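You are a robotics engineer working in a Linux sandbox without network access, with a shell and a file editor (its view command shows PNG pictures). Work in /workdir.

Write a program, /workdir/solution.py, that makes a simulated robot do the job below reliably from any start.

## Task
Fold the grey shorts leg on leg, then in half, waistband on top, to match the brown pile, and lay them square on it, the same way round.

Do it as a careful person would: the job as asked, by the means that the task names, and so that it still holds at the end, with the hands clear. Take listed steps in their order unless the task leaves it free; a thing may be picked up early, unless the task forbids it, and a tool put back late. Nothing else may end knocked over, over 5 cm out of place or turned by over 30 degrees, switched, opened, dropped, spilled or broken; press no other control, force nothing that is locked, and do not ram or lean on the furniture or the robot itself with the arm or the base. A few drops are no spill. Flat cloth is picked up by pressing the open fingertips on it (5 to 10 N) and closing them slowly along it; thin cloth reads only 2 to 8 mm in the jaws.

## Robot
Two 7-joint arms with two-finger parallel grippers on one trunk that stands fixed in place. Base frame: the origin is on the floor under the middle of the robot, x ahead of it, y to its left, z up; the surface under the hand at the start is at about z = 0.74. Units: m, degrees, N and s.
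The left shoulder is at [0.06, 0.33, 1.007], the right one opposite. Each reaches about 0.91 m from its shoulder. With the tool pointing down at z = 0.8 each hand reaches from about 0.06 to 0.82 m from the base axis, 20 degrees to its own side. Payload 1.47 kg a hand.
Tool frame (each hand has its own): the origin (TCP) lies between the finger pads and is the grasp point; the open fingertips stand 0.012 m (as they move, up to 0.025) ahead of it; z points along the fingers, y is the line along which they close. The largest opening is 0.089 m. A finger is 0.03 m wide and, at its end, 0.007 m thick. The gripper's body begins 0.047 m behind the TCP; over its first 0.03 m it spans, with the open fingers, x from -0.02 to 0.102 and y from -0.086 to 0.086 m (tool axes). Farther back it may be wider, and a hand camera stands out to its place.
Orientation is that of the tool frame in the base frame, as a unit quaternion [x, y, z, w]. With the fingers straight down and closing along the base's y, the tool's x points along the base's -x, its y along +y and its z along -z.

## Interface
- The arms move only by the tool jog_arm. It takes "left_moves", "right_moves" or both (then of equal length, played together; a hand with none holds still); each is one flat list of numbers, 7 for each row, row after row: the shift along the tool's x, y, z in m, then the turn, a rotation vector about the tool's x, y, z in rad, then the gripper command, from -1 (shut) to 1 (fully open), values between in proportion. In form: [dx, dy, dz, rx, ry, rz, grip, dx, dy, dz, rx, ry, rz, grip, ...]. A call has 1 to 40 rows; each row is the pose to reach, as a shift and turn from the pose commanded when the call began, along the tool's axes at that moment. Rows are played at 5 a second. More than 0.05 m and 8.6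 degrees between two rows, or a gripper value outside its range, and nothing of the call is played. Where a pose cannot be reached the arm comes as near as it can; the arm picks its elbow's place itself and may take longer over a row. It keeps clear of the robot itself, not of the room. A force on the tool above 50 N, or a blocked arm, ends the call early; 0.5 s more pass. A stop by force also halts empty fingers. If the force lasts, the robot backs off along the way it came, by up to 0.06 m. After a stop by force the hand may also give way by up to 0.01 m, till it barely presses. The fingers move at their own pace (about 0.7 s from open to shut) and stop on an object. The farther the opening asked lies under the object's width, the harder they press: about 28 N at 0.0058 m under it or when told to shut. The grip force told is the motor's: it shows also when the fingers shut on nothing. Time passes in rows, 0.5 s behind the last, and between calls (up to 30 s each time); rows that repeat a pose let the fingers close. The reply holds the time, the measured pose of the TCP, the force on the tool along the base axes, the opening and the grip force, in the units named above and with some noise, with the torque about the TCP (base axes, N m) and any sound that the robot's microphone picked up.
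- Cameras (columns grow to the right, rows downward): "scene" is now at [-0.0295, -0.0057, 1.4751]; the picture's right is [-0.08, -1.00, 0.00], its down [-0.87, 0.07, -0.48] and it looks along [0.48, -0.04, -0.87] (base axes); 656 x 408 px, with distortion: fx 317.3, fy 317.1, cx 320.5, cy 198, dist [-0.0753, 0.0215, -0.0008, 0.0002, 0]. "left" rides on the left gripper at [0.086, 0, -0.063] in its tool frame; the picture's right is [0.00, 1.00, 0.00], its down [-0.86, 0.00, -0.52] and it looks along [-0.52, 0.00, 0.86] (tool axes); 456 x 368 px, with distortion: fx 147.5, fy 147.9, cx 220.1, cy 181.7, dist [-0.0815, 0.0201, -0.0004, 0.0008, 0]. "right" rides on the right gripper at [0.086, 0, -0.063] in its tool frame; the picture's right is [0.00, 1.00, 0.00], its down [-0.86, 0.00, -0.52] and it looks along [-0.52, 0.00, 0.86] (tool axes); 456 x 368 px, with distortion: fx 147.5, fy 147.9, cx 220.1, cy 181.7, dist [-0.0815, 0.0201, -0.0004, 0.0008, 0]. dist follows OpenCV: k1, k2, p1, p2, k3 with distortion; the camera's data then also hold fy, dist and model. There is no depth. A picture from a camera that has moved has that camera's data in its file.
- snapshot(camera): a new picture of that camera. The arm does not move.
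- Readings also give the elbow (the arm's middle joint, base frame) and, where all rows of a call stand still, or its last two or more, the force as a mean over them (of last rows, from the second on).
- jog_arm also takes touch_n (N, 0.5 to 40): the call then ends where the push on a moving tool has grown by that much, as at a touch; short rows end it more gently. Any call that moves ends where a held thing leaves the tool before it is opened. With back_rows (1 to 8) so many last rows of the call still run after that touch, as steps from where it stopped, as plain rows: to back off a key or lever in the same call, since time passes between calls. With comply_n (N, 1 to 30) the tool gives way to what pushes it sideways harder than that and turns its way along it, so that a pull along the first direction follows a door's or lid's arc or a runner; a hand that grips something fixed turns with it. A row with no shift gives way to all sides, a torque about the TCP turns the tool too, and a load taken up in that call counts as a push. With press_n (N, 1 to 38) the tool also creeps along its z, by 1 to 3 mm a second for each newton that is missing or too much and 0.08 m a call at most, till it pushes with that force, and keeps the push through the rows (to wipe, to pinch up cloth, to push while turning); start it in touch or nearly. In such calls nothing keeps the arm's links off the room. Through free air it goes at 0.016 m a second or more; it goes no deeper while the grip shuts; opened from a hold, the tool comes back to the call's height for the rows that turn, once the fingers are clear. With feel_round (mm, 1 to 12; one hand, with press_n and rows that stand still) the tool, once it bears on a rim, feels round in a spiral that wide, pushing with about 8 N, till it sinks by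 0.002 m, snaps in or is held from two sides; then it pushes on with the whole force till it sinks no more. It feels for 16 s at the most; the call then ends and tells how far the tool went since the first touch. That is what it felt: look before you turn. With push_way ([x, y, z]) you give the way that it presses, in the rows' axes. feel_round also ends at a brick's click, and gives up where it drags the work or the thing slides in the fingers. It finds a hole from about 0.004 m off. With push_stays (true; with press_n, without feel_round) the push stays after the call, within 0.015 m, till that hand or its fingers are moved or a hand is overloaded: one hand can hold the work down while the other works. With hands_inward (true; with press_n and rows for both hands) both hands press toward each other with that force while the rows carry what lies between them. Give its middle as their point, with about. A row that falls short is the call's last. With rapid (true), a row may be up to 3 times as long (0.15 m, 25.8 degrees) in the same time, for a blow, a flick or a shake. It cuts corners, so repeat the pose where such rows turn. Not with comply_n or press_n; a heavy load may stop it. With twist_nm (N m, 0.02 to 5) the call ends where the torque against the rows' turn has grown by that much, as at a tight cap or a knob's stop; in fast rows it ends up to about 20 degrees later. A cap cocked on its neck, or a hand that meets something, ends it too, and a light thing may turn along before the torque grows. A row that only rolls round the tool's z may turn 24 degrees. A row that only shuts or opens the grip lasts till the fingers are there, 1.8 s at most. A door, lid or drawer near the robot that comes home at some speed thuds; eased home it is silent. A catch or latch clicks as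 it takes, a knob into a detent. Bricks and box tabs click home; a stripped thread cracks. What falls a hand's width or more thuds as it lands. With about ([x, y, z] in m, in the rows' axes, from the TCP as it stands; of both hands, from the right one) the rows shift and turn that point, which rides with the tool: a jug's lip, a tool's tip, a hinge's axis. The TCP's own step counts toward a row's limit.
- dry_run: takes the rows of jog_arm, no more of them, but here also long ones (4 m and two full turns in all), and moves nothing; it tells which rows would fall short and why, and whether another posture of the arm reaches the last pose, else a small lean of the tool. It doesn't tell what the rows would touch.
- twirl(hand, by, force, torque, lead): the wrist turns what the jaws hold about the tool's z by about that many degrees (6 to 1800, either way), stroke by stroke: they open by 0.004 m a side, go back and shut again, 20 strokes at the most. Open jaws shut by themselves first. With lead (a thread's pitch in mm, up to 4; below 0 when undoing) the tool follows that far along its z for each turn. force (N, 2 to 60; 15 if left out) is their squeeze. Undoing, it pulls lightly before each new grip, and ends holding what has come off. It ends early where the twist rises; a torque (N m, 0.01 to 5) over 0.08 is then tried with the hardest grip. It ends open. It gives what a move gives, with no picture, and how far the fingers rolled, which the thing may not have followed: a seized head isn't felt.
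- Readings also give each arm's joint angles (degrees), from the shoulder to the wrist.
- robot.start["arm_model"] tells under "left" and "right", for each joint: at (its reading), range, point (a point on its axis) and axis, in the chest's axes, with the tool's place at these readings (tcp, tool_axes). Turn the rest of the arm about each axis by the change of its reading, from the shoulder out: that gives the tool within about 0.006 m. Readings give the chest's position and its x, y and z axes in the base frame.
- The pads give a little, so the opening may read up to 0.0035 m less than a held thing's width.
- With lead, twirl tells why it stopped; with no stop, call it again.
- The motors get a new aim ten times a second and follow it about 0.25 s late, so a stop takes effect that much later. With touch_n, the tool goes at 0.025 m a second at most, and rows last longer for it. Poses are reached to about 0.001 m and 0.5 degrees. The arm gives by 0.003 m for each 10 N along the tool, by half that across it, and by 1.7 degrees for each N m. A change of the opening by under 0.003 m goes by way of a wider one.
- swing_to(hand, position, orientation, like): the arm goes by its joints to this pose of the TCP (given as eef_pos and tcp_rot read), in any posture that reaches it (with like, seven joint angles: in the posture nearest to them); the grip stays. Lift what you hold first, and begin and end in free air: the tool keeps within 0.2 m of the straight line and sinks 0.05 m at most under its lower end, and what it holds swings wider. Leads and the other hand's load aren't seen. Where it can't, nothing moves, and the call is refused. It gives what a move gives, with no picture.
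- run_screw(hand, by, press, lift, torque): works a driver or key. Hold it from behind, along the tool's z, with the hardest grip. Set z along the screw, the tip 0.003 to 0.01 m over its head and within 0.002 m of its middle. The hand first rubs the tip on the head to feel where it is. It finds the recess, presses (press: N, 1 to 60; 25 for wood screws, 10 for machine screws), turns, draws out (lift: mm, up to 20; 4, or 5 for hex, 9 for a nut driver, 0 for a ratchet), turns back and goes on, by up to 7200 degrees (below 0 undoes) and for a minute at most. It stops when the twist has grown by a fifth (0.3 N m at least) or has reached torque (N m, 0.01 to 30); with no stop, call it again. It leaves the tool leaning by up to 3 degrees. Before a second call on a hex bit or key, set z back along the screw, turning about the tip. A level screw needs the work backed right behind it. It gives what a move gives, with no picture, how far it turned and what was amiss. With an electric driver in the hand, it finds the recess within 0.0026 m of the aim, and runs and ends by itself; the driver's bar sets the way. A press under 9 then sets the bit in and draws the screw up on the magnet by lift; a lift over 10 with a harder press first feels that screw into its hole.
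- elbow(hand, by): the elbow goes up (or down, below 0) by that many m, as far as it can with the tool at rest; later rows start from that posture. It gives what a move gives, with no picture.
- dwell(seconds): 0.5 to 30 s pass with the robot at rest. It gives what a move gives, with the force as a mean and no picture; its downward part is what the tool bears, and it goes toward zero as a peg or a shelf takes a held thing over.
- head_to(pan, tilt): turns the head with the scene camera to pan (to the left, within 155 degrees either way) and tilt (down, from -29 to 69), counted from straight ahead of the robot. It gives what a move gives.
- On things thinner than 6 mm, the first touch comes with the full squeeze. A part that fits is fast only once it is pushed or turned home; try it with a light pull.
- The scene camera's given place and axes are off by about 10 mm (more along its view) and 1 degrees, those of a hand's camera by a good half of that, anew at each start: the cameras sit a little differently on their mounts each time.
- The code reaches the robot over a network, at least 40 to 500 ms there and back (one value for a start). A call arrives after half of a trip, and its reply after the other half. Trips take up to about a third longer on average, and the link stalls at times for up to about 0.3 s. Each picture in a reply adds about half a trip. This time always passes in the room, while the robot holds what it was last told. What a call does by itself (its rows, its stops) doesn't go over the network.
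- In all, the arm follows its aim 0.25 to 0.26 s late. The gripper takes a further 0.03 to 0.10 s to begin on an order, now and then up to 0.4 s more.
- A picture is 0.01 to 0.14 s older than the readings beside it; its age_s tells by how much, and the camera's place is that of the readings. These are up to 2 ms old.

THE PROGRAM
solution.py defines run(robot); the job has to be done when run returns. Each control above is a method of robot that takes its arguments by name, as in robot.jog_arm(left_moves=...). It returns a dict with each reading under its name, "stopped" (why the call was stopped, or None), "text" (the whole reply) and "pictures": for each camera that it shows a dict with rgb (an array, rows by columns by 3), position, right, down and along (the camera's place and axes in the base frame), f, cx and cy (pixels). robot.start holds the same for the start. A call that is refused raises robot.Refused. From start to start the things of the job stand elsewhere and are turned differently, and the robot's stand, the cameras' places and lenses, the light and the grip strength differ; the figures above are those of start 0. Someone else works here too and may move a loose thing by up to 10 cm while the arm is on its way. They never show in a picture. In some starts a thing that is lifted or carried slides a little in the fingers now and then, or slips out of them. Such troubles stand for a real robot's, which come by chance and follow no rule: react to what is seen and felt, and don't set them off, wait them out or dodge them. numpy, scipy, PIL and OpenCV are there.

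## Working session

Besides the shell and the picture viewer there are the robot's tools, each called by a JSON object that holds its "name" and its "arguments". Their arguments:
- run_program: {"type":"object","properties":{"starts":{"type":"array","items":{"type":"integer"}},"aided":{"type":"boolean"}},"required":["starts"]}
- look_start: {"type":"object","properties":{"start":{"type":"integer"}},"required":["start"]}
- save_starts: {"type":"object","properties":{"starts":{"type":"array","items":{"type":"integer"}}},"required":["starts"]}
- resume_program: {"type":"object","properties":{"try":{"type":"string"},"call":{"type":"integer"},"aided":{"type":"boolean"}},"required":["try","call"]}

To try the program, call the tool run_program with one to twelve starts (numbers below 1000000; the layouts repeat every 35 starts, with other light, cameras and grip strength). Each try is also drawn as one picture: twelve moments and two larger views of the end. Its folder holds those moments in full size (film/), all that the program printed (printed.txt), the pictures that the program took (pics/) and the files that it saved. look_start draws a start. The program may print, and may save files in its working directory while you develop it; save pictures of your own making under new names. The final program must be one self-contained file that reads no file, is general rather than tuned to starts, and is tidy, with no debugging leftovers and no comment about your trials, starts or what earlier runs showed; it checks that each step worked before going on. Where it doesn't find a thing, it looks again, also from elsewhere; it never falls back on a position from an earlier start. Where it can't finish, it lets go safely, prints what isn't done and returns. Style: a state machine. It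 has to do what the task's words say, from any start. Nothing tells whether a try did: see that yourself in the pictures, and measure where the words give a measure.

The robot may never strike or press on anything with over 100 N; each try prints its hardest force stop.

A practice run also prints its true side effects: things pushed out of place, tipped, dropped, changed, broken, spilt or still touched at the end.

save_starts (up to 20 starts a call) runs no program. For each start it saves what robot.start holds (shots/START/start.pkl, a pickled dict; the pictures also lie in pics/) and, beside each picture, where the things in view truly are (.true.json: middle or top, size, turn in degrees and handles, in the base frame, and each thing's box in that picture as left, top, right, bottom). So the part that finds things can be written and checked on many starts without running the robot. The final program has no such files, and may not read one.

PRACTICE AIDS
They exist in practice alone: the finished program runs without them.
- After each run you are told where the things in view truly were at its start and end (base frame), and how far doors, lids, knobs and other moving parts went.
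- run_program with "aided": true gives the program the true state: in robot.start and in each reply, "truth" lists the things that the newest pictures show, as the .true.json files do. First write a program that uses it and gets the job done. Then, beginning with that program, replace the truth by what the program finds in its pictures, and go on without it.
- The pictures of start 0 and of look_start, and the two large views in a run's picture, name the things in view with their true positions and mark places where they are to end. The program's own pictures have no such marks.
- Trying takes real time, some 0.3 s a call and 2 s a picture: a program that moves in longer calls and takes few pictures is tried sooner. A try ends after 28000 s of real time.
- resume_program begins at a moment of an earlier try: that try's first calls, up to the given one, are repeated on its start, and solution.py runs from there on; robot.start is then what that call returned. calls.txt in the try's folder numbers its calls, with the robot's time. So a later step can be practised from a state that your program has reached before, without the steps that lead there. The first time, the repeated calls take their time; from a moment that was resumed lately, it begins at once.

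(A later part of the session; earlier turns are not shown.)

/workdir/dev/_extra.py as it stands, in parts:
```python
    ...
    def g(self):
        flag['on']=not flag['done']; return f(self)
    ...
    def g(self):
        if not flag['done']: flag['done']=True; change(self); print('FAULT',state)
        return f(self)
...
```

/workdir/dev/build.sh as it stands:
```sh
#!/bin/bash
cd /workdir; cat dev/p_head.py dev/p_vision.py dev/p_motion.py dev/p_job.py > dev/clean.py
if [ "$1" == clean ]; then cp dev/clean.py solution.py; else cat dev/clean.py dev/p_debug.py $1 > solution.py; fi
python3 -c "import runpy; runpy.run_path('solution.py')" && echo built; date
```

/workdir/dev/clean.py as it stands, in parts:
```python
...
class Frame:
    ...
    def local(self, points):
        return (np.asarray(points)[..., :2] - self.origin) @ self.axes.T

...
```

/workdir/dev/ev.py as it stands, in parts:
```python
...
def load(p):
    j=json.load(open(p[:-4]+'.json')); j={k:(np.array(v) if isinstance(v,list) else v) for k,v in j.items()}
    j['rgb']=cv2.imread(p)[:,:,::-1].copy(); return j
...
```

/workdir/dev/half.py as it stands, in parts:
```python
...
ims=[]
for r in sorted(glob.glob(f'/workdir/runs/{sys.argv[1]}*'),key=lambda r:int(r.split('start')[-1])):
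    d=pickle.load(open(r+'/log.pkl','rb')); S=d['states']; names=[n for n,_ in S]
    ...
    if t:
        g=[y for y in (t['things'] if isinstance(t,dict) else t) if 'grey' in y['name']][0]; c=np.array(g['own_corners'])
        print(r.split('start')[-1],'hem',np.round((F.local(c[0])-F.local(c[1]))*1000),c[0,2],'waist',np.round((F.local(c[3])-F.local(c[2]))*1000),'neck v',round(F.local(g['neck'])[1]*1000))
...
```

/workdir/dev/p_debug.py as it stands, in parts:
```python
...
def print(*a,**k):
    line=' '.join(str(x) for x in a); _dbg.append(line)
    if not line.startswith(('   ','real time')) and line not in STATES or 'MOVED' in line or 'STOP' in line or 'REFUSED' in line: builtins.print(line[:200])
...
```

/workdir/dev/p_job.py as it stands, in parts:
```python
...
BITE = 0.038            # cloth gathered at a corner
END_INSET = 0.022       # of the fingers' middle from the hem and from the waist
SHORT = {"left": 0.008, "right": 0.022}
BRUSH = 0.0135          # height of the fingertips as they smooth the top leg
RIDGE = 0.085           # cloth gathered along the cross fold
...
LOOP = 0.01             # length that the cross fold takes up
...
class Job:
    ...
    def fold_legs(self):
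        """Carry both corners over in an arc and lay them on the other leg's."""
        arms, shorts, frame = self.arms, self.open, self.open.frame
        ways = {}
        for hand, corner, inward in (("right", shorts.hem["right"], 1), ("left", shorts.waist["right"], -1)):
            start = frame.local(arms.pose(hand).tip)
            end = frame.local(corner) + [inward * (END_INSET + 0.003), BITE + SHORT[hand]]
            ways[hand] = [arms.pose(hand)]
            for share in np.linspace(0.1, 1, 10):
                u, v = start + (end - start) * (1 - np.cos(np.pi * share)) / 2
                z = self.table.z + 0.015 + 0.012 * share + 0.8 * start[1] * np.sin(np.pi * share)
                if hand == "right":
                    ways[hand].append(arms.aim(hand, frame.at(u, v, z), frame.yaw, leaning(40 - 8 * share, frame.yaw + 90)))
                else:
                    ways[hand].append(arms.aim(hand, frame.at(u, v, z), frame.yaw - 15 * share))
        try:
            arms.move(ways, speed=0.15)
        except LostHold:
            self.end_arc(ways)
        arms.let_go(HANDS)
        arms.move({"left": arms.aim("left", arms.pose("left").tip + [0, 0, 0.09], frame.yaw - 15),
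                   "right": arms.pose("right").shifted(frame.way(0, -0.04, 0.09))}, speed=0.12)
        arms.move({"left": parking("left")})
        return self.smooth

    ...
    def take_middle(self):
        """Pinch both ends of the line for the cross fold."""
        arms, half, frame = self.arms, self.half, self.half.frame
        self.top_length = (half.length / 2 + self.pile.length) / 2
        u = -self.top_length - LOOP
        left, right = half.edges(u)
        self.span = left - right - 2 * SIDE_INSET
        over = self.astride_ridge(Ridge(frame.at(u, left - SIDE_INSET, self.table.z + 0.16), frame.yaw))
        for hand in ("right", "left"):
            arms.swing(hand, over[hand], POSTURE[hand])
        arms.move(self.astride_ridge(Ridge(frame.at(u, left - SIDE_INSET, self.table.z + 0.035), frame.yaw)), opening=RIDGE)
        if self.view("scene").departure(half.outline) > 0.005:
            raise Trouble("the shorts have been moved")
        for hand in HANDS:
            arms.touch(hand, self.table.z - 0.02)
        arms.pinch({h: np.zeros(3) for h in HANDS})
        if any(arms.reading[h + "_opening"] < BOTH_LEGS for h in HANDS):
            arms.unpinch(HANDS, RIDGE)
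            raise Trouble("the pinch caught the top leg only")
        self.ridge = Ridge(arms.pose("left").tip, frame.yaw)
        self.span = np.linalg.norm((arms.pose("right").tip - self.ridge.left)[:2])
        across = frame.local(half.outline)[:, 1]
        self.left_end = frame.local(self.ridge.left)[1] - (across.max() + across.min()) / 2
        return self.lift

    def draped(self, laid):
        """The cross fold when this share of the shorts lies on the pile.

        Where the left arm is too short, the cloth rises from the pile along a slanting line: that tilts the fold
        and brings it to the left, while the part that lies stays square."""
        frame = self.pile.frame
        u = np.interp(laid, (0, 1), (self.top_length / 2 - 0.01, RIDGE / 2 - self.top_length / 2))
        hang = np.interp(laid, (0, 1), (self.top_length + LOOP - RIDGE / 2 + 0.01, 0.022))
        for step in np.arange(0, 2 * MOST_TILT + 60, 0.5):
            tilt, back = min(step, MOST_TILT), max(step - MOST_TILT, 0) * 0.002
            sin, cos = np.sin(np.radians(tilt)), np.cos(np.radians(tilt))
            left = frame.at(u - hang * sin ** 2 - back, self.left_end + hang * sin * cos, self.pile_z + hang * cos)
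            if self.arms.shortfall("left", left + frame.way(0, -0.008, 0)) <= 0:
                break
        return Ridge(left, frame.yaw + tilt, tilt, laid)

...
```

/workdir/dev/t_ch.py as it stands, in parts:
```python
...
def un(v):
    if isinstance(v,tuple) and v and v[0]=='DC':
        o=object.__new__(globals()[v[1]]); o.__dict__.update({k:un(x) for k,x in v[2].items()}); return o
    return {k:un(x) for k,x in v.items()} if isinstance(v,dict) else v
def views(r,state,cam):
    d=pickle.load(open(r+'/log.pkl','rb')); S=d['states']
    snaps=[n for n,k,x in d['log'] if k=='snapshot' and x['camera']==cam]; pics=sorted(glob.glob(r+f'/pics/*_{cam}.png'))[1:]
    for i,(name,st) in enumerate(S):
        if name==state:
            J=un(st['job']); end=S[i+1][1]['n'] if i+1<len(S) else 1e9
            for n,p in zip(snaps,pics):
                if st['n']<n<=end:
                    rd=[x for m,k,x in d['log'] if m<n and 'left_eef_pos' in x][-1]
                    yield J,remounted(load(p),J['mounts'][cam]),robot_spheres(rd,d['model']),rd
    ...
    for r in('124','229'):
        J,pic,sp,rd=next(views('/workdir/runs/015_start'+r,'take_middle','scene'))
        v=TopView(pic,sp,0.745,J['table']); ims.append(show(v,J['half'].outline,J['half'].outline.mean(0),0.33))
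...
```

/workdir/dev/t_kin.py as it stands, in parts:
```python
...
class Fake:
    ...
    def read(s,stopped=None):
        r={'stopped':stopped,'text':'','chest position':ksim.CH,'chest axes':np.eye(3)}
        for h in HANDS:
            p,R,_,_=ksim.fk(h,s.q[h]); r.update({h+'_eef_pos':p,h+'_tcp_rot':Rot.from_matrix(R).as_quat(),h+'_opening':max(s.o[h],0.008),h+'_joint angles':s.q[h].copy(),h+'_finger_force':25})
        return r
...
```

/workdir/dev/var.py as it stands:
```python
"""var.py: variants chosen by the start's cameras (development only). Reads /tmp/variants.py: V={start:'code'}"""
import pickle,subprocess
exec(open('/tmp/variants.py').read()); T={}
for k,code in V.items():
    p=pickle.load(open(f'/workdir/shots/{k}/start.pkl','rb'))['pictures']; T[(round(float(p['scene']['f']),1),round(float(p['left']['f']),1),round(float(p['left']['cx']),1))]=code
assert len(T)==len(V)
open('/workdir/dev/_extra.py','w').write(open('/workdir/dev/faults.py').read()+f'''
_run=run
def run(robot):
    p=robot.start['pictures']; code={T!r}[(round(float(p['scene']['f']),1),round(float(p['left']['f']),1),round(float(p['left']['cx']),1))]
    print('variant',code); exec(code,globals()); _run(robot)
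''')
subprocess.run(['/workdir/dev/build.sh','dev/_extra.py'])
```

{"name": "run_program", "arguments": {"starts": [5,10,8,89,25,9,4,159,6,7,19,124], "aided": true}}

```text
start 5: the program ran to its end; ended at 191 s after 88 calls; force stops 0; side effects: none; picture: runs/018_start5/film.png
truly, at the start (base frame, m): grey work shorts middle [0.503, 0.02, 0.743], its own corners (two of the hem, then the upper outer ends) [[0.244, 0.32, 0.746], [0.288, -0.313, 0.746], [0.758, -0.161, 0.747], [0.73, 0.231, 0.751]], the middle of its top edge [0.744, 0.037, 0.742], 100% lying open; folded brown shorts middle [0.522, -0.528, 0.764], turned -95.0 degrees; folded brown shorts middle [0.528, -0.522, 0.748], turned -97.0 degrees
truly, at the end (base frame, m): grey work shorts middle [0.505, -0.506, 0.783], its own corners (two of the hem, then the upper outer ends) [[0.548, -0.671, 0.773], [0.568, -0.697, 0.769], [0.646, -0.569, 0.776], [0.647, -0.555, 0.796]], the middle of its top edge [0.659, -0.371, 0.778], 31% lying open; folded brown shorts middle [0.522, -0.528, 0.764], turned -95.0 degrees; folded brown shorts middle [0.528, -0.522, 0.748], turned -97.0 degrees
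variant SHORT={'left':-0.004,'right':0.007}
  relocated [ 0.002 -0.002] 1.5 0.0006 tilt 10.0
  0.272 x 0.322 m on a pile of 0.272 x 0.303 m, -7 mm along, -2 mm across, turned by 2 degrees
Done.

start 10: the program ran to its end; ended at 213 s after 88 calls; force stops 0; side effects: none; picture: runs/018_start10/film.png
truly, at the start (base frame, m): grey work shorts middle [0.503, 0.02, 0.743], its own corners (two of the hem, then the upper outer ends) [[0.244, 0.32, 0.746], [0.288, -0.313, 0.746], [0.758, -0.161, 0.747], [0.73, 0.231, 0.751]], the middle of its top edge [0.744, 0.037, 0.742], 100% lying open; folded brown shorts middle [0.473, -0.492, 0.764], turned -83.0 degrees; folded brown shorts middle [0.477, -0.486, 0.748], turned -86.0 degrees
truly, at the end (base frame, m): grey work shorts middle [0.452, -0.476, 0.783], its own corners (two of the hem, then the upper outer ends) [[0.53, -0.626, 0.773], [0.55, -0.629, 0.781], [0.595, -0.515, 0.774], [0.61, -0.518, 0.791]], the middle of its top edge [0.591, -0.33, 0.789], 30% lying open; folded brown shorts middle [0.473, -0.492, 0.764], turned -83.0 degrees; folded brown shorts middle [0.477, -0.486, 0.748], turned -86.0 degrees
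variant SHORT={'left':-0.004,'right':0.007}
  relocated [ 0.001 -0.003] 0.0 0.0007 tilt 0.0
  0.277 x 0.299 m on a pile of 0.272 x 0.302 m, -4 mm along, 1 mm across, turned by 0 degrees
Done.

start 8: the program ran to its end; ended at 200 s after 88 calls; force stops 0; side effects: none; picture: runs/018_start8/film.png
truly, at the start (base frame, m): grey work shorts middle [0.503, 0.02, 0.743], its own corners (two of the hem, then the upper outer ends) [[0.244, 0.32, 0.746], [0.288, -0.313, 0.746], [0.758, -0.161, 0.747], [0.73, 0.231, 0.751]], the middle of its top edge [0.744, 0.037, 0.742], 100% lying open; folded brown shorts middle [0.506, -0.485, 0.764], turned -91.0 degrees; folded brown shorts middle [0.511, -0.479, 0.748], turned -94.0 degrees
truly, at the end (base frame, m): grey work shorts middle [0.5, -0.468, 0.783], its own corners (two of the hem, then the upper outer ends) [[0.516, -0.609, 0.773], [0.589, -0.624, 0.764], [0.645, -0.542, 0.775], [0.638, -0.533, 0.794]], the middle of its top edge [0.659, -0.345, 0.779], 30% lying open; folded brown shorts middle [0.506, -0.485, 0.764], turned -91.0 degrees; folded brown shorts middle [0.511, -0.479, 0.748], turned -94.0 degrees
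variant SHORT={'left':-0.004,'right':0.007}
  relocated [-0.001 -0.004] 0.0 0.0007 tilt 0.0
  0.277 x 0.286 m on a pile of 0.272 x 0.302 m, 5 mm along, -0 mm across, turned by -1 degrees
Done.

start 89: the program ran to its end; ended at 189 s after 86 calls; force stops 0; side effects: none; picture: runs/018_start89/film.png
truly, at the start (base frame, m): grey work shorts middle [0.503, -0.08, 0.743], its own corners (two of the hem, then the upper outer ends) [[0.244, 0.22, 0.746], [0.288, -0.413, 0.746], [0.758, -0.261, 0.747], [0.73, 0.131, 0.751]], the middle of its top edge [0.744, -0.063, 0.742], 100% lying open; folded brown shorts middle [0.444, -0.607, 0.764], turned -99.0 degrees; folded brown shorts middle [0.45, -0.602, 0.748], turned -102.0 degrees
truly, at the end (base frame, m): grey work shorts middle [0.447, -0.586, 0.784], its own corners (two of the hem, then the upper outer ends) [[0.466, -0.735, 0.773], [0.523, -0.739, 0.768], [0.576, -0.665, 0.772], [0.564, -0.665, 0.796]], the middle of its top edge [0.602, -0.482, 0.79], 29% lying open; blue wash basket middle [0.76, 0.43, 0.78], turned -90.0 degrees
variant SHORT={'left':-0.004,'right':0.007}
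  relocated [0.002 0.   ] 0.0 0.0001 tilt 19.5
  0.267 x 0.296 m on a pile of 0.273 x 0.304 m, 4 mm along, 3 mm across, turned by 1 degrees
Done.

start 25: the program ran to its end; ended at 195 s after 88 calls; force stops 0; side effects: none; picture: runs/018_start25/film.png
truly, at the start (base frame, m): grey work shorts middle [0.503, 0.02, 0.743], its own corners (two of the hem, then the upper outer ends) [[0.244, 0.32, 0.746], [0.288, -0.313, 0.746], [0.758, -0.161, 0.747], [0.73, 0.231, 0.751]], the middle of its top edge [0.744, 0.037, 0.742], 100% lying open; folded brown shorts middle [0.472, -0.528, 0.764], turned -107.0 degrees
truly, at the end (base frame, m): grey work shorts middle [0.476, -0.506, 0.782], its own corners (two of the hem, then the upper outer ends) [[0.461, -0.645, 0.776], [0.508, -0.689, 0.763], [0.6, -0.606, 0.774], [0.59, -0.591, 0.794]], the middle of its top edge [0.649, -0.413, 0.777], 31% lying open; folded brown shorts middle [0.472, -0.528, 0.764], turned -107.0 degrees; folded brown shorts middle [0.479, -0.524, 0.748], turned -110.0 degrees
variant SHORT={'left':-0.004,'right':0.007};BRUSH=0.0105
  relocated [-0.002 -0.002] 0.0 0.0004 tilt 13.5
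  0.272 x 0.306 m on a pile of 0.273 x 0.302 m, 3 mm along, -0 mm across, turned by 1 degrees
Done.

start 9: the program ran to its end; ended at 231 s after 90 calls; force stops 0; side effects: none; picture: runs/018_start9/film.png
truly, at the start (base frame, m): grey work shorts middle [0.503, 0.07, 0.743], its own corners (two of the hem, then the upper outer ends) [[0.244, 0.37, 0.746], [0.288, -0.263, 0.746], [0.758, -0.111, 0.747], [0.73, 0.281, 0.751]], the middle of its top edge [0.744, 0.087, 0.742], 100% lying open
truly, at the end (base frame, m): grey work shorts middle [0.397, -0.474, 0.783], its own corners (two of the hem, then the upper outer ends) [[0.486, -0.616, 0.775], [0.511, -0.606, 0.78], [0.546, -0.506, 0.774], [0.56, -0.508, 0.789]], the middle of its top edge [0.525, -0.32, 0.782], 30% lying open; folded brown shorts middle [0.416, -0.488, 0.764], turned -76.0 degrees; folded brown shorts middle [0.42, -0.481, 0.748], turned -78.0 degrees
variant SHORT={'left':-0.004,'right':0.007};BRUSH=0.0105
  relocated [ 0.001 -0.006] 0.0 0.0013 tilt 0.0
  0.280 x 0.292 m on a pile of 0.271 x 0.301 m, -1 mm along, 0 mm across, turned by -1 degrees
Done.

start 4: the program ran to its end; ended at 193 s after 90 calls; force stops 0; side effects: none; picture: runs/018_start4/film.png
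truly, at the start (base frame, m): grey work shorts middle [0.503, 0.02, 0.743], its own corners (two of the hem, then the upper outer ends) [[0.244, 0.32, 0.746], [0.288, -0.313, 0.746], [0.758, -0.161, 0.747], [0.73, 0.231, 0.751]], the middle of its top edge [0.744, 0.037, 0.742], 100% lying open; folded brown shorts middle [0.496, -0.514, 0.764], turned -95.0 degrees; folded brown shorts middle [0.502, -0.508, 0.748], turned -98.0 degrees
truly, at the end (base frame, m): grey work shorts middle [0.487, -0.497, 0.784], its own corners (two of the hem, then the upper outer ends) [[0.492, -0.655, 0.773], [0.56, -0.662, 0.769], [0.627, -0.575, 0.774], [0.63, -0.568, 0.797]], the middle of its top edge [0.655, -0.383, 0.783], 32% lying open; folded brown shorts middle [0.495, -0.514, 0.764], turned -95.0 degrees; folded brown shorts middle [0.502, -0.508, 0.748], turned -98.0 degrees
variant SHORT={'left':-0.004,'right':0.007};BRUSH=0.0105
  relocated [ 0.    -0.004] 0.0 0.0004 tilt 2.0
  0.284 x 0.297 m on a pile of 0.273 x 0.302 m, 0 mm along, -1 mm across, turned by -2 degrees
Done.

start 159: the program ran to its end; ended at 209 s after 90 calls; force stops 0; side effects: none; picture: runs/018_start159/film.png
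truly, at the start (base frame, m): grey work shorts middle [0.503, -0.08, 0.743], its own corners (two of the hem, then the upper outer ends) [[0.244, 0.22, 0.746], [0.288, -0.413, 0.746], [0.758, -0.261, 0.747], [0.73, 0.131, 0.751]], the middle of its top edge [0.744, -0.063, 0.742], 100% lying open; folded brown shorts middle [0.444, -0.607, 0.764], turned -99.0 degrees; folded brown shorts middle [0.45, -0.602, 0.748], turned -102.0 degrees
truly, at the end (base frame, m): grey work shorts middle [0.442, -0.583, 0.784], its own corners (two of the hem, then the upper outer ends) [[0.466, -0.735, 0.773], [0.505, -0.735, 0.772], [0.573, -0.672, 0.775], [0.563, -0.669, 0.791]], the middle of its top edge [0.614, -0.485, 0.788], 30% lying open
variant SHORT={'left':-0.004,'right':0.007};BRUSH=0.0105
  relocated [ 0.    -0.003] 0.0 0.0 tilt 18.5
  0.274 x 0.295 m on a pile of 0.272 x 0.308 m, 4 mm along, 1 mm across, turned by -1 degrees
Done.

start 6: the program ran to its end; ended at 193 s after 86 calls; force stops 0; side effects: none; picture: runs/018_start6/film.png
truly, at the start (base frame, m): grey work shorts middle [0.553, 0.07, 0.743], its own corners (two of the hem, then the upper outer ends) [[0.293, 0.37, 0.746], [0.338, -0.263, 0.746], [0.808, -0.111, 0.747], [0.78, 0.281, 0.751]], the middle of its top edge [0.794, 0.087, 0.742], 100% lying open
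truly, at the end (base frame, m): grey work shorts middle [0.527, -0.439, 0.781], its own corners (two of the hem, then the upper outer ends) [[0.579, -0.605, 0.773], [0.609, -0.597, 0.791], [0.66, -0.498, 0.774], [0.668, -0.507, 0.793]], the middle of its top edge [0.685, -0.322, 0.786], 31% lying open; folded brown shorts middle [0.533, -0.462, 0.764], turned -90.0 degrees; folded brown shorts middle [0.539, -0.456, 0.748], turned -93.0 degrees
variant SHORT={'left':0.002,'right':0.014};BRUSH=0.0085
  relocated [-0.    -0.004] 0.0 0.0008 tilt 0.0
  0.277 x 0.302 m on a pile of 0.273 x 0.303 m, 7 mm along, 0 mm across, turned by -0 degrees
Done.

start 7: the program ran to its end; ended at 230 s after 88 calls; force stops 0; side effects: none; picture: runs/018_start7/film.png
truly, at the start (base frame, m): grey work shorts middle [0.503, 0.02, 0.743], its own corners (two of the hem, then the upper outer ends) [[0.244, 0.32, 0.746], [0.288, -0.313, 0.746], [0.758, -0.161, 0.747], [0.73, 0.231, 0.751]], the middle of its top edge [0.744, 0.037, 0.742], 100% lying open
truly, at the end (base frame, m): grey work shorts middle [0.434, -0.503, 0.784], its own corners (two of the hem, then the upper outer ends) [[0.436, -0.666, 0.773], [0.47, -0.688, 0.773], [0.573, -0.588, 0.773], [0.554, -0.59, 0.79]], the middle of its top edge [0.607, -0.41, 0.786], 31% lying open; folded brown shorts middle [0.43, -0.524, 0.764], turned -102.0 degrees; folded brown shorts middle [0.437, -0.52, 0.748], turned -105.0 degrees
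variant SHORT={'left':0.002,'right':0.014};BRUSH=0.0085
  relocated [-0.002 -0.004] 0.0 0.001 tilt 0.0
  0.274 x 0.310 m on a pile of 0.273 x 0.302 m, 9 mm along, -3 mm across, turned by -0 degrees
Done.

start 19: the program ran to its end; ended at 194 s after 88 calls; force stops 0; side effects: none; picture: runs/018_start19/film.png
truly, at the start (base frame, m): grey work shorts middle [0.503, -0.08, 0.743], its own corners (two of the hem, then the upper outer ends) [[0.244, 0.22, 0.746], [0.288, -0.413, 0.746], [0.758, -0.261, 0.747], [0.73, 0.131, 0.751]], the middle of its top edge [0.744, -0.063, 0.742], 100% lying open
truly, at the end (base frame, m): grey work shorts middle [0.441, -0.587, 0.782], its own corners (two of the hem, then the upper outer ends) [[0.453, -0.728, 0.774], [0.496, -0.771, 0.751], [0.576, -0.675, 0.775], [0.568, -0.644, 0.795]], the middle of its top edge [0.598, -0.477, 0.775], 32% lying open; blue wash basket middle [0.76, 0.43, 0.78], turned -90.0 degrees
variant SHORT={'left':0.002,'right':0.014};BRUSH=0.0085
  relocated [-0.001  0.001] 0.0 0.0004 tilt 19.5
  0.269 x 0.314 m on a pile of 0.273 x 0.302 m, 1 mm along, -4 mm across, turned by 2 degrees
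Done.

start 124: the program ran to its end; ended at 214 s after 88 calls; force stops 0; side effects: none; picture: runs/018_start124/film.png
truly, at the start (base frame, m): grey work shorts middle [0.503, -0.08, 0.743], its own corners (two of the hem, then the upper outer ends) [[0.244, 0.22, 0.746], [0.288, -0.413, 0.746], [0.758, -0.261, 0.747], [0.73, 0.131, 0.751]], the middle of its top edge [0.744, -0.063, 0.742], 100% lying open; folded brown shorts middle [0.444, -0.607, 0.764], turned -99.0 degrees; folded brown shorts middle [0.451, -0.602, 0.748], turned -102.0 degrees
truly, at the end (base frame, m): grey work shorts middle [0.442, -0.587, 0.782], its own corners (two of the hem, then the upper outer ends) [[0.454, -0.748, 0.773], [0.515, -0.751, 0.752], [0.577, -0.673, 0.774], [0.568, -0.667, 0.799]], the middle of its top edge [0.608, -0.482, 0.788], 31% lying open; blue wash basket middle [0.76, 0.43, 0.78], turned -90.0 degrees
variant SHORT={'left':0.002,'right':0.014};BRUSH=0.0085
  relocated [ 0.001 -0.   ] 0.0 0.0001 tilt 20.5
  0.278 x 0.295 m on a pile of 0.271 x 0.301 m, -0 mm along, 0 mm across, turned by -0 degrees
Done.
```

```bash
cd /workdir/dev; python3 half.py 018; python3 ev.py 018
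```

```text
4 hem [7. 4.] 0.758 waist [-7.  1.] neck v -6
5 hem [ 3. 30.] 0.757 waist [-11.  14.] neck v 2
6 hem [10. -9.] 0.759 waist [-14.  -5.] neck v -14
7 hem [ 5. 14.] 0.761 waist [-22.  -6.] neck v -11
8 hem [8. 8.] 0.759 waist [-9.  8.] neck v 1
9 hem [9. 8.] 0.76 waist [-4. -2.] neck v -13
10 hem [8. 8.] 0.758 waist [-4. -3.] neck v -13
19 hem [ 2. 30.] 0.754 waist [-9. 23.] neck v 3
25 hem [ 3. 25.] 0.756 waist [-13.  12.] neck v 4
89 hem [5. 8.] 0.76 waist [-14.  -0.] neck v -3
124 hem [6. 5.] 0.758 waist [-11.   3.] neck v -1
159 hem [10.  0.] 0.757 waist [-13.  -2.] neck v -1
```

View /workdir/out/h.png

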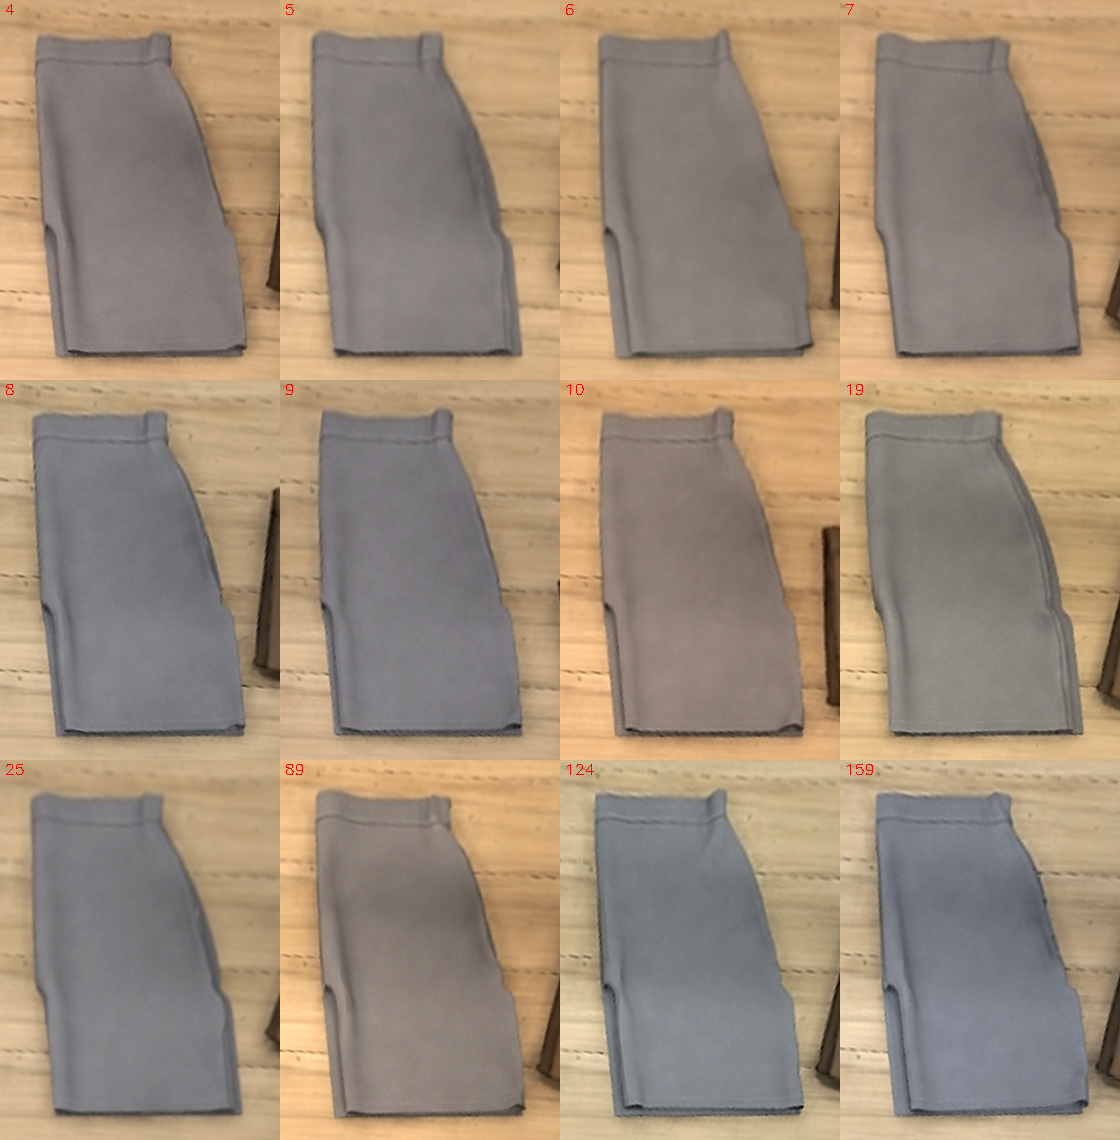

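View /workdir/out/s.png

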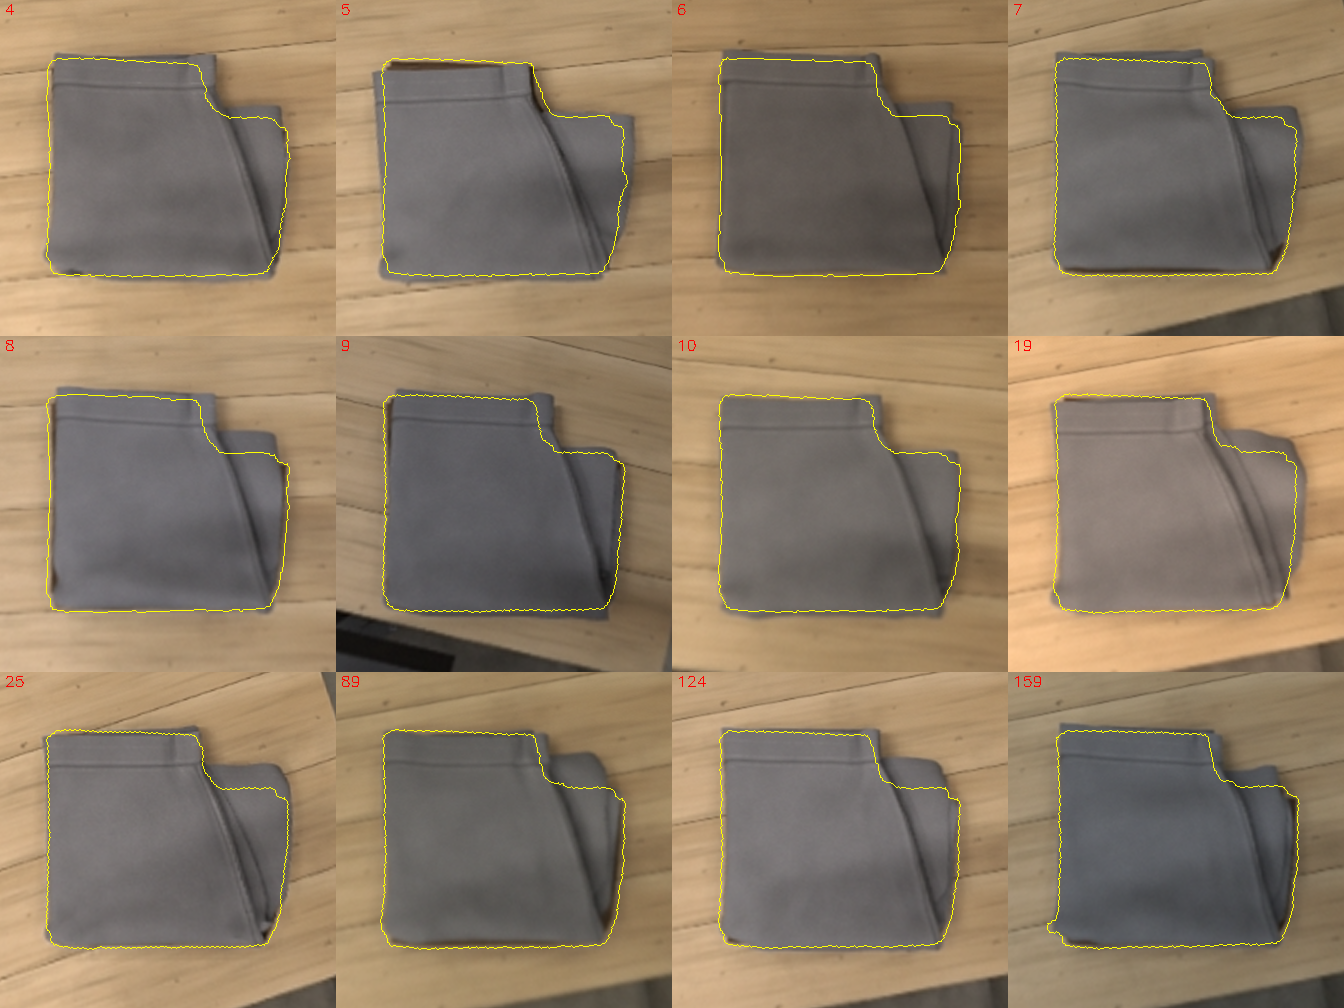

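```bash
cd /workdir/dev; cat t_ch.py; cat > hem.py <<'E'
"""hem.py PREFIX: true corners through the second fold, in the pile's (or half's) frame."""
from t_ch import *
for r in sorted(glob.glob(f'/workdir/runs/{sys.argv[1]}*'),key=lambda r:int(r.split('start')[-1])):
    d=pickle.load(open(r+'/log.pkl','rb')); S=d['states']; names=[n for n,_ in S]
    J=un(S[-1][1]['job']); 
    if 'lay' not in names: continue
    print(r.split('/')[-1], 'pile_z',round(J['pile_z'],3))
    n0=S[names.index('take_middle')][1]['n']
    for n,k,x in d['log']:
        if n>n0 and k=='snapshot' and x.get('truth'):
            t=x['truth']; g=[y for y in (t['things'] if isinstance(t,dict) else t) if 'grey' in y['name']]
            if not g: continue
            st=[nm for nm,s in S if s['n']<n][-1]
            if x['camera']=='right' and st!='inspect': continue
            F=J['half'].frame if st=='take_middle' else J['pile'].frame
            c=np.array(g[0]['own_corners']+[g[0]['neck']]); L=np.c_[F.local(c),c[:,2]-0.74]*1000
            print('  ',st.ljust(11),' '.join(str(np.round(p).astype(int)).replace('  ',' ') for p in L))
E
python3 hem.py 018
```

```text
"""t_ch.py PREFIX.. : the moved-checks, offline"""
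import sys,glob,json,pickle
exec(''.join(open(f'/workdir/dev/p_{n}.py').read() for n in('head','vision')))
from ev import load
def un(v):
    if isinstance(v,tuple) and v and v[0]=='DC':
        o=object.__new__(globals()[v[1]]); o.__dict__.update({k:un(x) for k,x in v[2].items()}); return o
    return {k:un(x) for k,x in v.items()} if isinstance(v,dict) else v
def views(r,state,cam):
    d=pickle.load(open(r+'/log.pkl','rb')); S=d['states']
    snaps=[n for n,k,x in d['log'] if k=='snapshot' and x['camera']==cam]; pics=sorted(glob.glob(r+f'/pics/*_{cam}.png'))[1:]
    for i,(name,st) in enumerate(S):
        if name==state:
            J=un(st['job']); end=S[i+1][1]['n'] if i+1<len(S) else 1e9
            for n,p in zip(snaps,pics):
                if st['n']<n<=end:
                    rd=[x for m,k,x in d['log'] if m<n and 'left_eef_pos' in x][-1]
                    yield J,remounted(load(p),J['mounts'][cam]),robot_spheres(rd,d['model']),rd
def rect(pic,z):
    c,w,_=project(pic,np.dstack([GRID,np.full(GRID.shape[:2],z)]))
    return cv2.remap(pic['rgb'],c.astype(np.float32),w.astype(np.float32),cv2.INTER_LINEAR)[:,:,::-1].copy()
def show(v,outline,c,half):
    im=rect(v.picture,v.z); raw=im.copy(); im[v.grey]=im[v.grey]//2+np.array([120,0,0],np.uint8); im[v.wood]=im[v.wood]//2+np.array([0,100,0],np.uint8); im[~v.seen]//=3; im[cells(outline)]=(0,255,255)
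    i,j=cells(c); h=int(half/CELL); crop=lambda a:cv2.resize(np.pad(a,((h,h),(h,h),(0,0)))[i:i+2*h,j:j+2*h][::-1,::-1],(330,330))
    return np.vstack([crop(raw),crop(im)])
if __name__=='__main__':
    ims=[]
    for J,pic,sp,rd in views('/workdir/runs/015_start95','take_waist','left'):
        v=TopView(pic,sp,0.745,J['table']); ims.append(show(v,J['open'].outline,J['open'].waist['left'],0.16))
    for r in('124','229'):
        J,pic,sp,rd=next(views('/workdir/runs/015_start'+r,'take_middle','scene'))
        v=TopView(pic,sp,0.745,J['table']); ims.append(show(v,J['half'].outline,J['half'].outline.mean(0),0.33))
    cv2.imwrite('/workdir/out/s.png',np.hstack(ims))Traceback (most recent call last):
  File "/workdir/dev/hem.py", line 5, in <module>
    J=un(S[-1][1]['job']);
  File "/workdir/dev/t_ch.py", line 8, in un
    return {k:un(x) for k,x in v.items()} if isinstance(v,dict) else v
              ~~^^^
  File "/workdir/dev/t_ch.py", line 7, in un
    o=object.__new__(globals()[v[1]]); o.__dict__.update({k:un(x) for k,x in v[2].items()}); return o
                     ~~~~~~~~~^^^^^^
KeyError: 'Ridge'
```

```bash
cd /workdir/dev; sed -i "s/^from ev import load/from ev import load\nclass Ridge: pass/" t_ch.py; python3 hem.py 018
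```

```text
018_start4 pile_z 0.772
   take_middle [-479 -290  18] [-487 -293  2] [ -2 -196  3] [ -9 -194  20] [ 6 -4 10]
   carry       [ 88 -151 147] [ 124 -146 120] [128 -52 71] [175 -34 93] [195 118 84]
   lay         [ 11 -147  33] [ 79 -147  30] [138 -56 34] [141 -48 60] [155 137 42]
   inspect     [ 11 -147  33] [ 79 -147  29] [137 -54 34] [139 -46 57] [145 140 43]
018_start5 pile_z 0.773
   take_middle [-478 -283  17] [-482 -313  3] [ -2 -199  4] [ -12 -185  22] [0 0 3]
   carry       [ 125 -129 182] [ 174 -143 172] [161 -31 105] [184 -8 119] [166 162 91]
   lay         [ 41 -146  33] [ 64 -170  29] [129 -39 35] [136 -30 55] [138 155 37]
   inspect     [ 41 -146  33] [ 64 -170  29] [128 -34 36] [128 -20 56] [120 164 38]
018_start6 pile_z 0.773
   take_middle [-472 -309  19] [-482 -300  2] [ -2 -185  3] [ -17 -190  22] [-1 -6 12]
   carry       [ 89 -146 134] [ 127 -142 112] [131 -38 67] [163 -43 89] [194 114 80]
   lay         [ 49 -146  33] [ 79 -137  51] [127 -37 34] [136 -49 51] [150 138 43]
   inspect     [ 49 -146  33] [ 79 -137  51] [127 -36 34] [135 -45 53] [147 140 46]
018_start7 pile_z 0.772
   take_middle [-467 -302  21] [-471 -316  2] [  6 -189  4] [ -17 -195  21] [ 0 -5 13]
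   carry       [ 79 -143 130] [ 122 -154 121] [144 -30 59] [160 -35 90] [199 123 87]
   lay         [ 37 -143  33] [ 75 -157  34] [153 -36 33] [135 -42 51] [145 144 47]
   inspect     [ 37 -143  33] [ 75 -157  33] [153 -36 33] [135 -42 50] [145 145 46]
018_start8 pile_z 0.773
   take_middle [-484 -290  19] [-492 -297  2] [ -8 -198  4] [ -16 -190  21] [1 0 4]
   carry       [ 52 -130 131] [ 102 -139  99] [146 -54 79] [165 -44 94] [204 110 92]
   lay         [ 15 -129  33] [ 88 -141  24] [140 -56 36] [134 -48 55] [146 141 42]
   inspect     [ 15 -129  33] [ 88 -141  24] [141 -56 35] [133 -48 54] [146 141 39]
018_start9 pile_z 0.773
   take_middle [-473 -294  20] [-482 -302  2] [ -3 -192  3] [ -7 -193  19] [ 3 -4 12]
   carry       [ 75 -140 138] [ 98 -138 112] [131 -53 71] [161 -49 88] [175 118 75]
   lay         [ 38 -146  35] [ 65 -142  40] [122 -52 35] [143 -53 52] [146 136 37]
   inspect     [ 38 -146  35] [ 65 -142  40] [122 -52 34] [135 -57 49] [143 134 42]
018_start10 pile_z 0.772
   take_middle [-473 -295  18] [-481 -303  2] [ -1 -188  2] [ -5 -191  19] [ 2 -2 11]
   carry       [ 83 -144 133] [ 120 -149 110] [125 -39 66] [154 -42 79] [178 123 78]
   lay         [ 46 -144  33] [ 65 -149  41] [122 -40 34] [145 -45 50] [143 145 40]
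   inspect     [ 45 -144  33] [ 65 -149  41] [121 -40 34] [135 -44 51] [134 145 49]
018_start19 pile_z 0.773
   take_middle [-486 -281  14] [-489 -310  2] [ -6 -205  4] [ -15 -182  20] [ -1 -10  2]
   carry       [118 -90 205] [225 -93 197] [197 -22 135] [199 16 141] [174 153 86]
   lay         [ 28 -122  34] [ 78 -157  11] [144 -58 33] [134 -31 53] [145 142 36]
   inspect     [ 28 -122  34] [ 78 -157  11] [139 -48 35] [126 -19 55] [126 151 35]
018_start25 pile_z 0.773
   take_middle [-478 -286  16] [-481 -311  2] [ -1 -197  4] [ -14 -185  21] [1 2 3]
   carry       [ 110 -100 184] [ 145 -120 169] [187 -18 107] [203  2 127] [171 174 84]
   lay         [ 26 -120  35] [ 84 -147  24] [151 -45 32] [138 -37 53] [146 153 40]
   inspect     [ 26 -120  36] [ 84 -147  23] [145 -39 34] [131 -28 54] [131 159 37]
018_start89 pile_z 0.772
   take_middle [-480 -290  20] [-484 -297  2] [ -2 -189  4] [ -16 -188  18] [ 1 0 14]
   carry       [135 -96 194] [177 -85 162] [182 -9 117] [210  9 143] [164 164 77]
   lay         [ 45 -127  33] [ 101 -121  26] [144 -42 29] [133 -47 56] [145 140 50]
   inspect     [ 45 -127  33] [ 102 -121  28] [141 -38 32] [129 -41 56] [133 146 50]
018_start124 pile_z 0.772
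   take_middle [-482 -286  18] [-488 -290  2] [ -4 -191  3] [ -15 -188  24] [ 4 0 12]
   carry       [ 156 -100 215] [176 -94 190] [192 -17 129] [221 15 147] [169 158 71]
   lay         [ 36 -142  33] [ 95 -134  12] [147 -53 33] [138 -51 58] [154 138 48]
   inspect     [ 36 -142  33] [ 96 -134  12] [143 -46 34] [133 -42 59] [139 147 48]
018_start159 pile_z 0.773
   take_middle [-477 -293  17] [-487 -293  2] [ -4 -188  4] [ -17 -190  17] [ 0 3 12]
   carry       [153 -87 203] [176 -86 182] [183 -19 128] [212  1 148] [171 158 78]
   lay         [ 48 -130  33] [ 86 -122  32] [141 -49 35] [130 -47 52] [148 142 50]
   inspect     [ 48 -129  33] [ 86 -122  32] [140 -47 35] [130 -46 51] [145 145 48]
```

View /workdir/runs/018_start8/film.png

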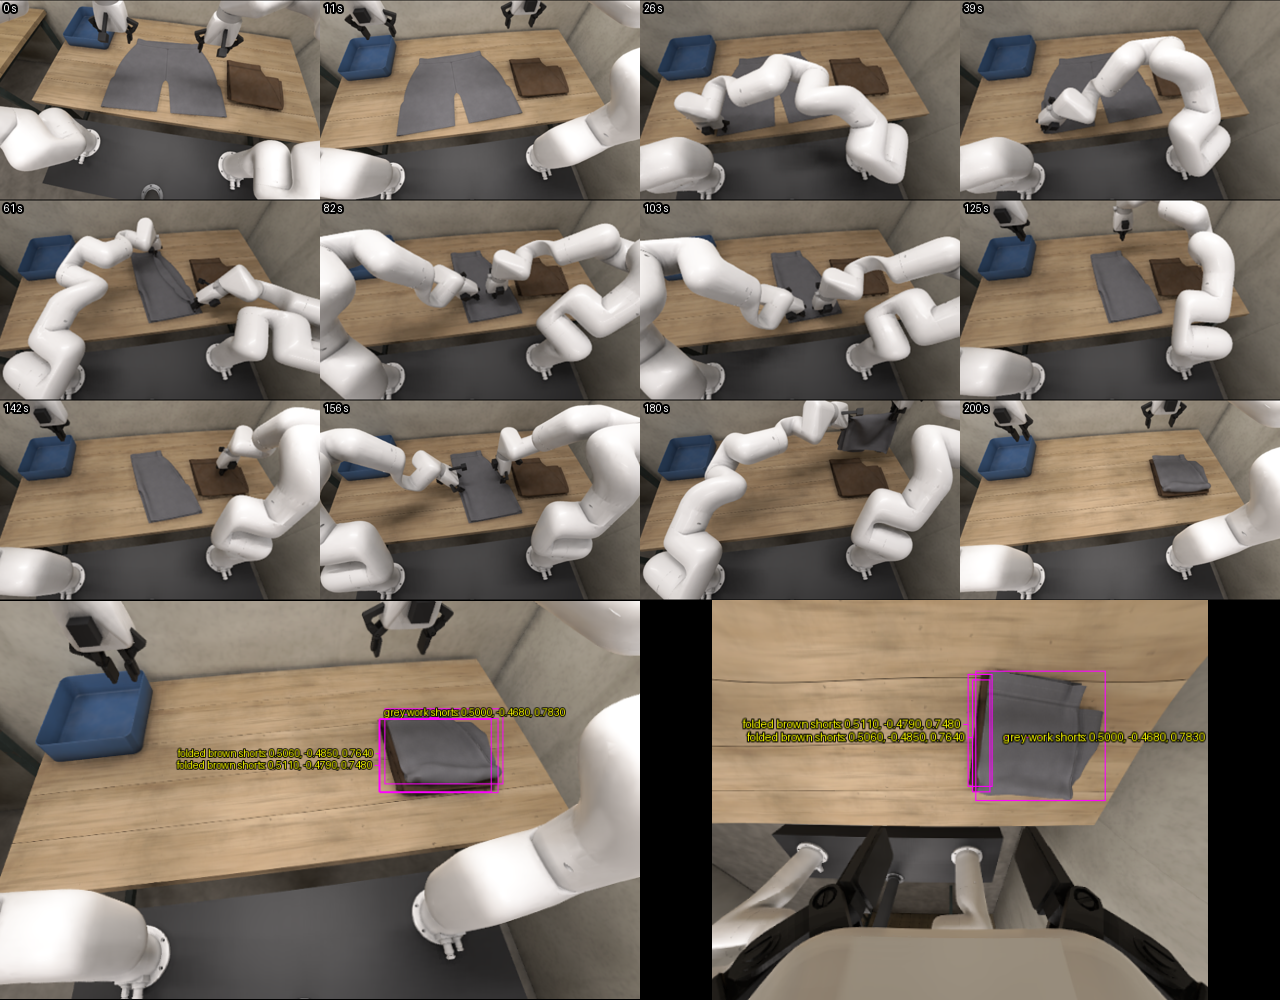

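```bash
cd /workdir; ls runs/018_start8 runs/018_start8/film; cat shots/8/pics/*scene.true.json 2>/dev/null | head -c 2500 || ls shots/8
```

```text
runs/018_start8:
calls.txt
debug.txt
film
film.png
log.pkl
pics
printed.txt
solution.py

runs/018_start8/film:
00_0s.png
01_11s.png
02_26s.png
03_39s.png
04_61s.png
05_82s.png
06_103s.png
07_125s.png
08_142s.png
09_156s.png
10_180s.png
11_200s.png
{"time_s": 0.0, "things": [{"name": "grey work shorts", "centre": [0.503, 0.02, 0.743], "corners": [[0.244, 0.32, 0.746], [0.288, -0.313, 0.746], [0.758, -0.161, 0.747], [0.73, 0.231, 0.751]], "top_z": 0.758, "own_corners": [[0.244, 0.32, 0.746], [0.288, -0.313, 0.746], [0.758, -0.161, 0.747], [0.73, 0.231, 0.751]], "lies_open": 1.0, "neck": [0.744, 0.037, 0.742], "box": [206, 78, 465, 240]}, {"name": "folded brown shorts", "centre": [0.506, -0.485, 0.764], "size": [0.317, 0.278, 0.016], "yaw": -91.0, "tilt": 0, "foot_top_z": [0.756, 0.772], "box": [467, 122, 581, 225]}, {"name": "folded brown shorts", "centre": [0.511, -0.479, 0.748], "size": [0.317, 0.278, 0.016], "yaw": -94.0, "tilt": 0, "foot_top_z": [0.74, 0.756], "box": [465, 122, 571, 226]}]}
```

```bash
cd /workdir/dev; python3 - <<'E'
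s=open('p_job.py').read()
s=s.replace('SHORT = {"left": 0.008, "right": 0.022}','SHORT = {"left": -0.003, "right": 0.007}\nSHIFT = {"left": -0.003, "right": 0.003}\nLEAD = 0.0\nTOP = 0.0').replace('BRUSH = 0.0135','BRUSH = 0.0105')
s=s.replace("[inward * (END_INSET + 0.003), BITE","[inward * END_INSET + SHIFT[hand], BITE")
s=s.replace("self.top_length = (half.length / 2 + self.pile.length) / 2","self.top_length = (half.length / 2 + self.pile.length) / 2 + TOP")
s=s.replace("(self.top_length / 2 - 0.01, RIDGE","(self.top_length / 2 - 0.01 + LEAD, RIDGE")
s=s.replace("hang = np.interp(laid, (0, 1), (self.top_length + LOOP - RIDGE / 2 + 0.01, 0.022))","hang = np.interp(laid, (0, 0.85, 1), (self.top_length + LOOP - RIDGE / 2 + 0.01, 0.035, 0.022))")
open('p_job.py','w').write(s)
E
cat > /tmp/variants.py <<'E'
S=";SHIFT={'left':-0.004,'right':-0.004}"
A="LEAD=0.03;TOP=0.01"+S; B="LEAD=0.05;TOP=0.015"+S
V={5:A,10:A,8:A,89:A, 25:B,9:B,4:B,159:B, 6:A,7:B,19:A,124:B}
E
python3 var.py
```

```text
built
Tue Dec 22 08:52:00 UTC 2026
```

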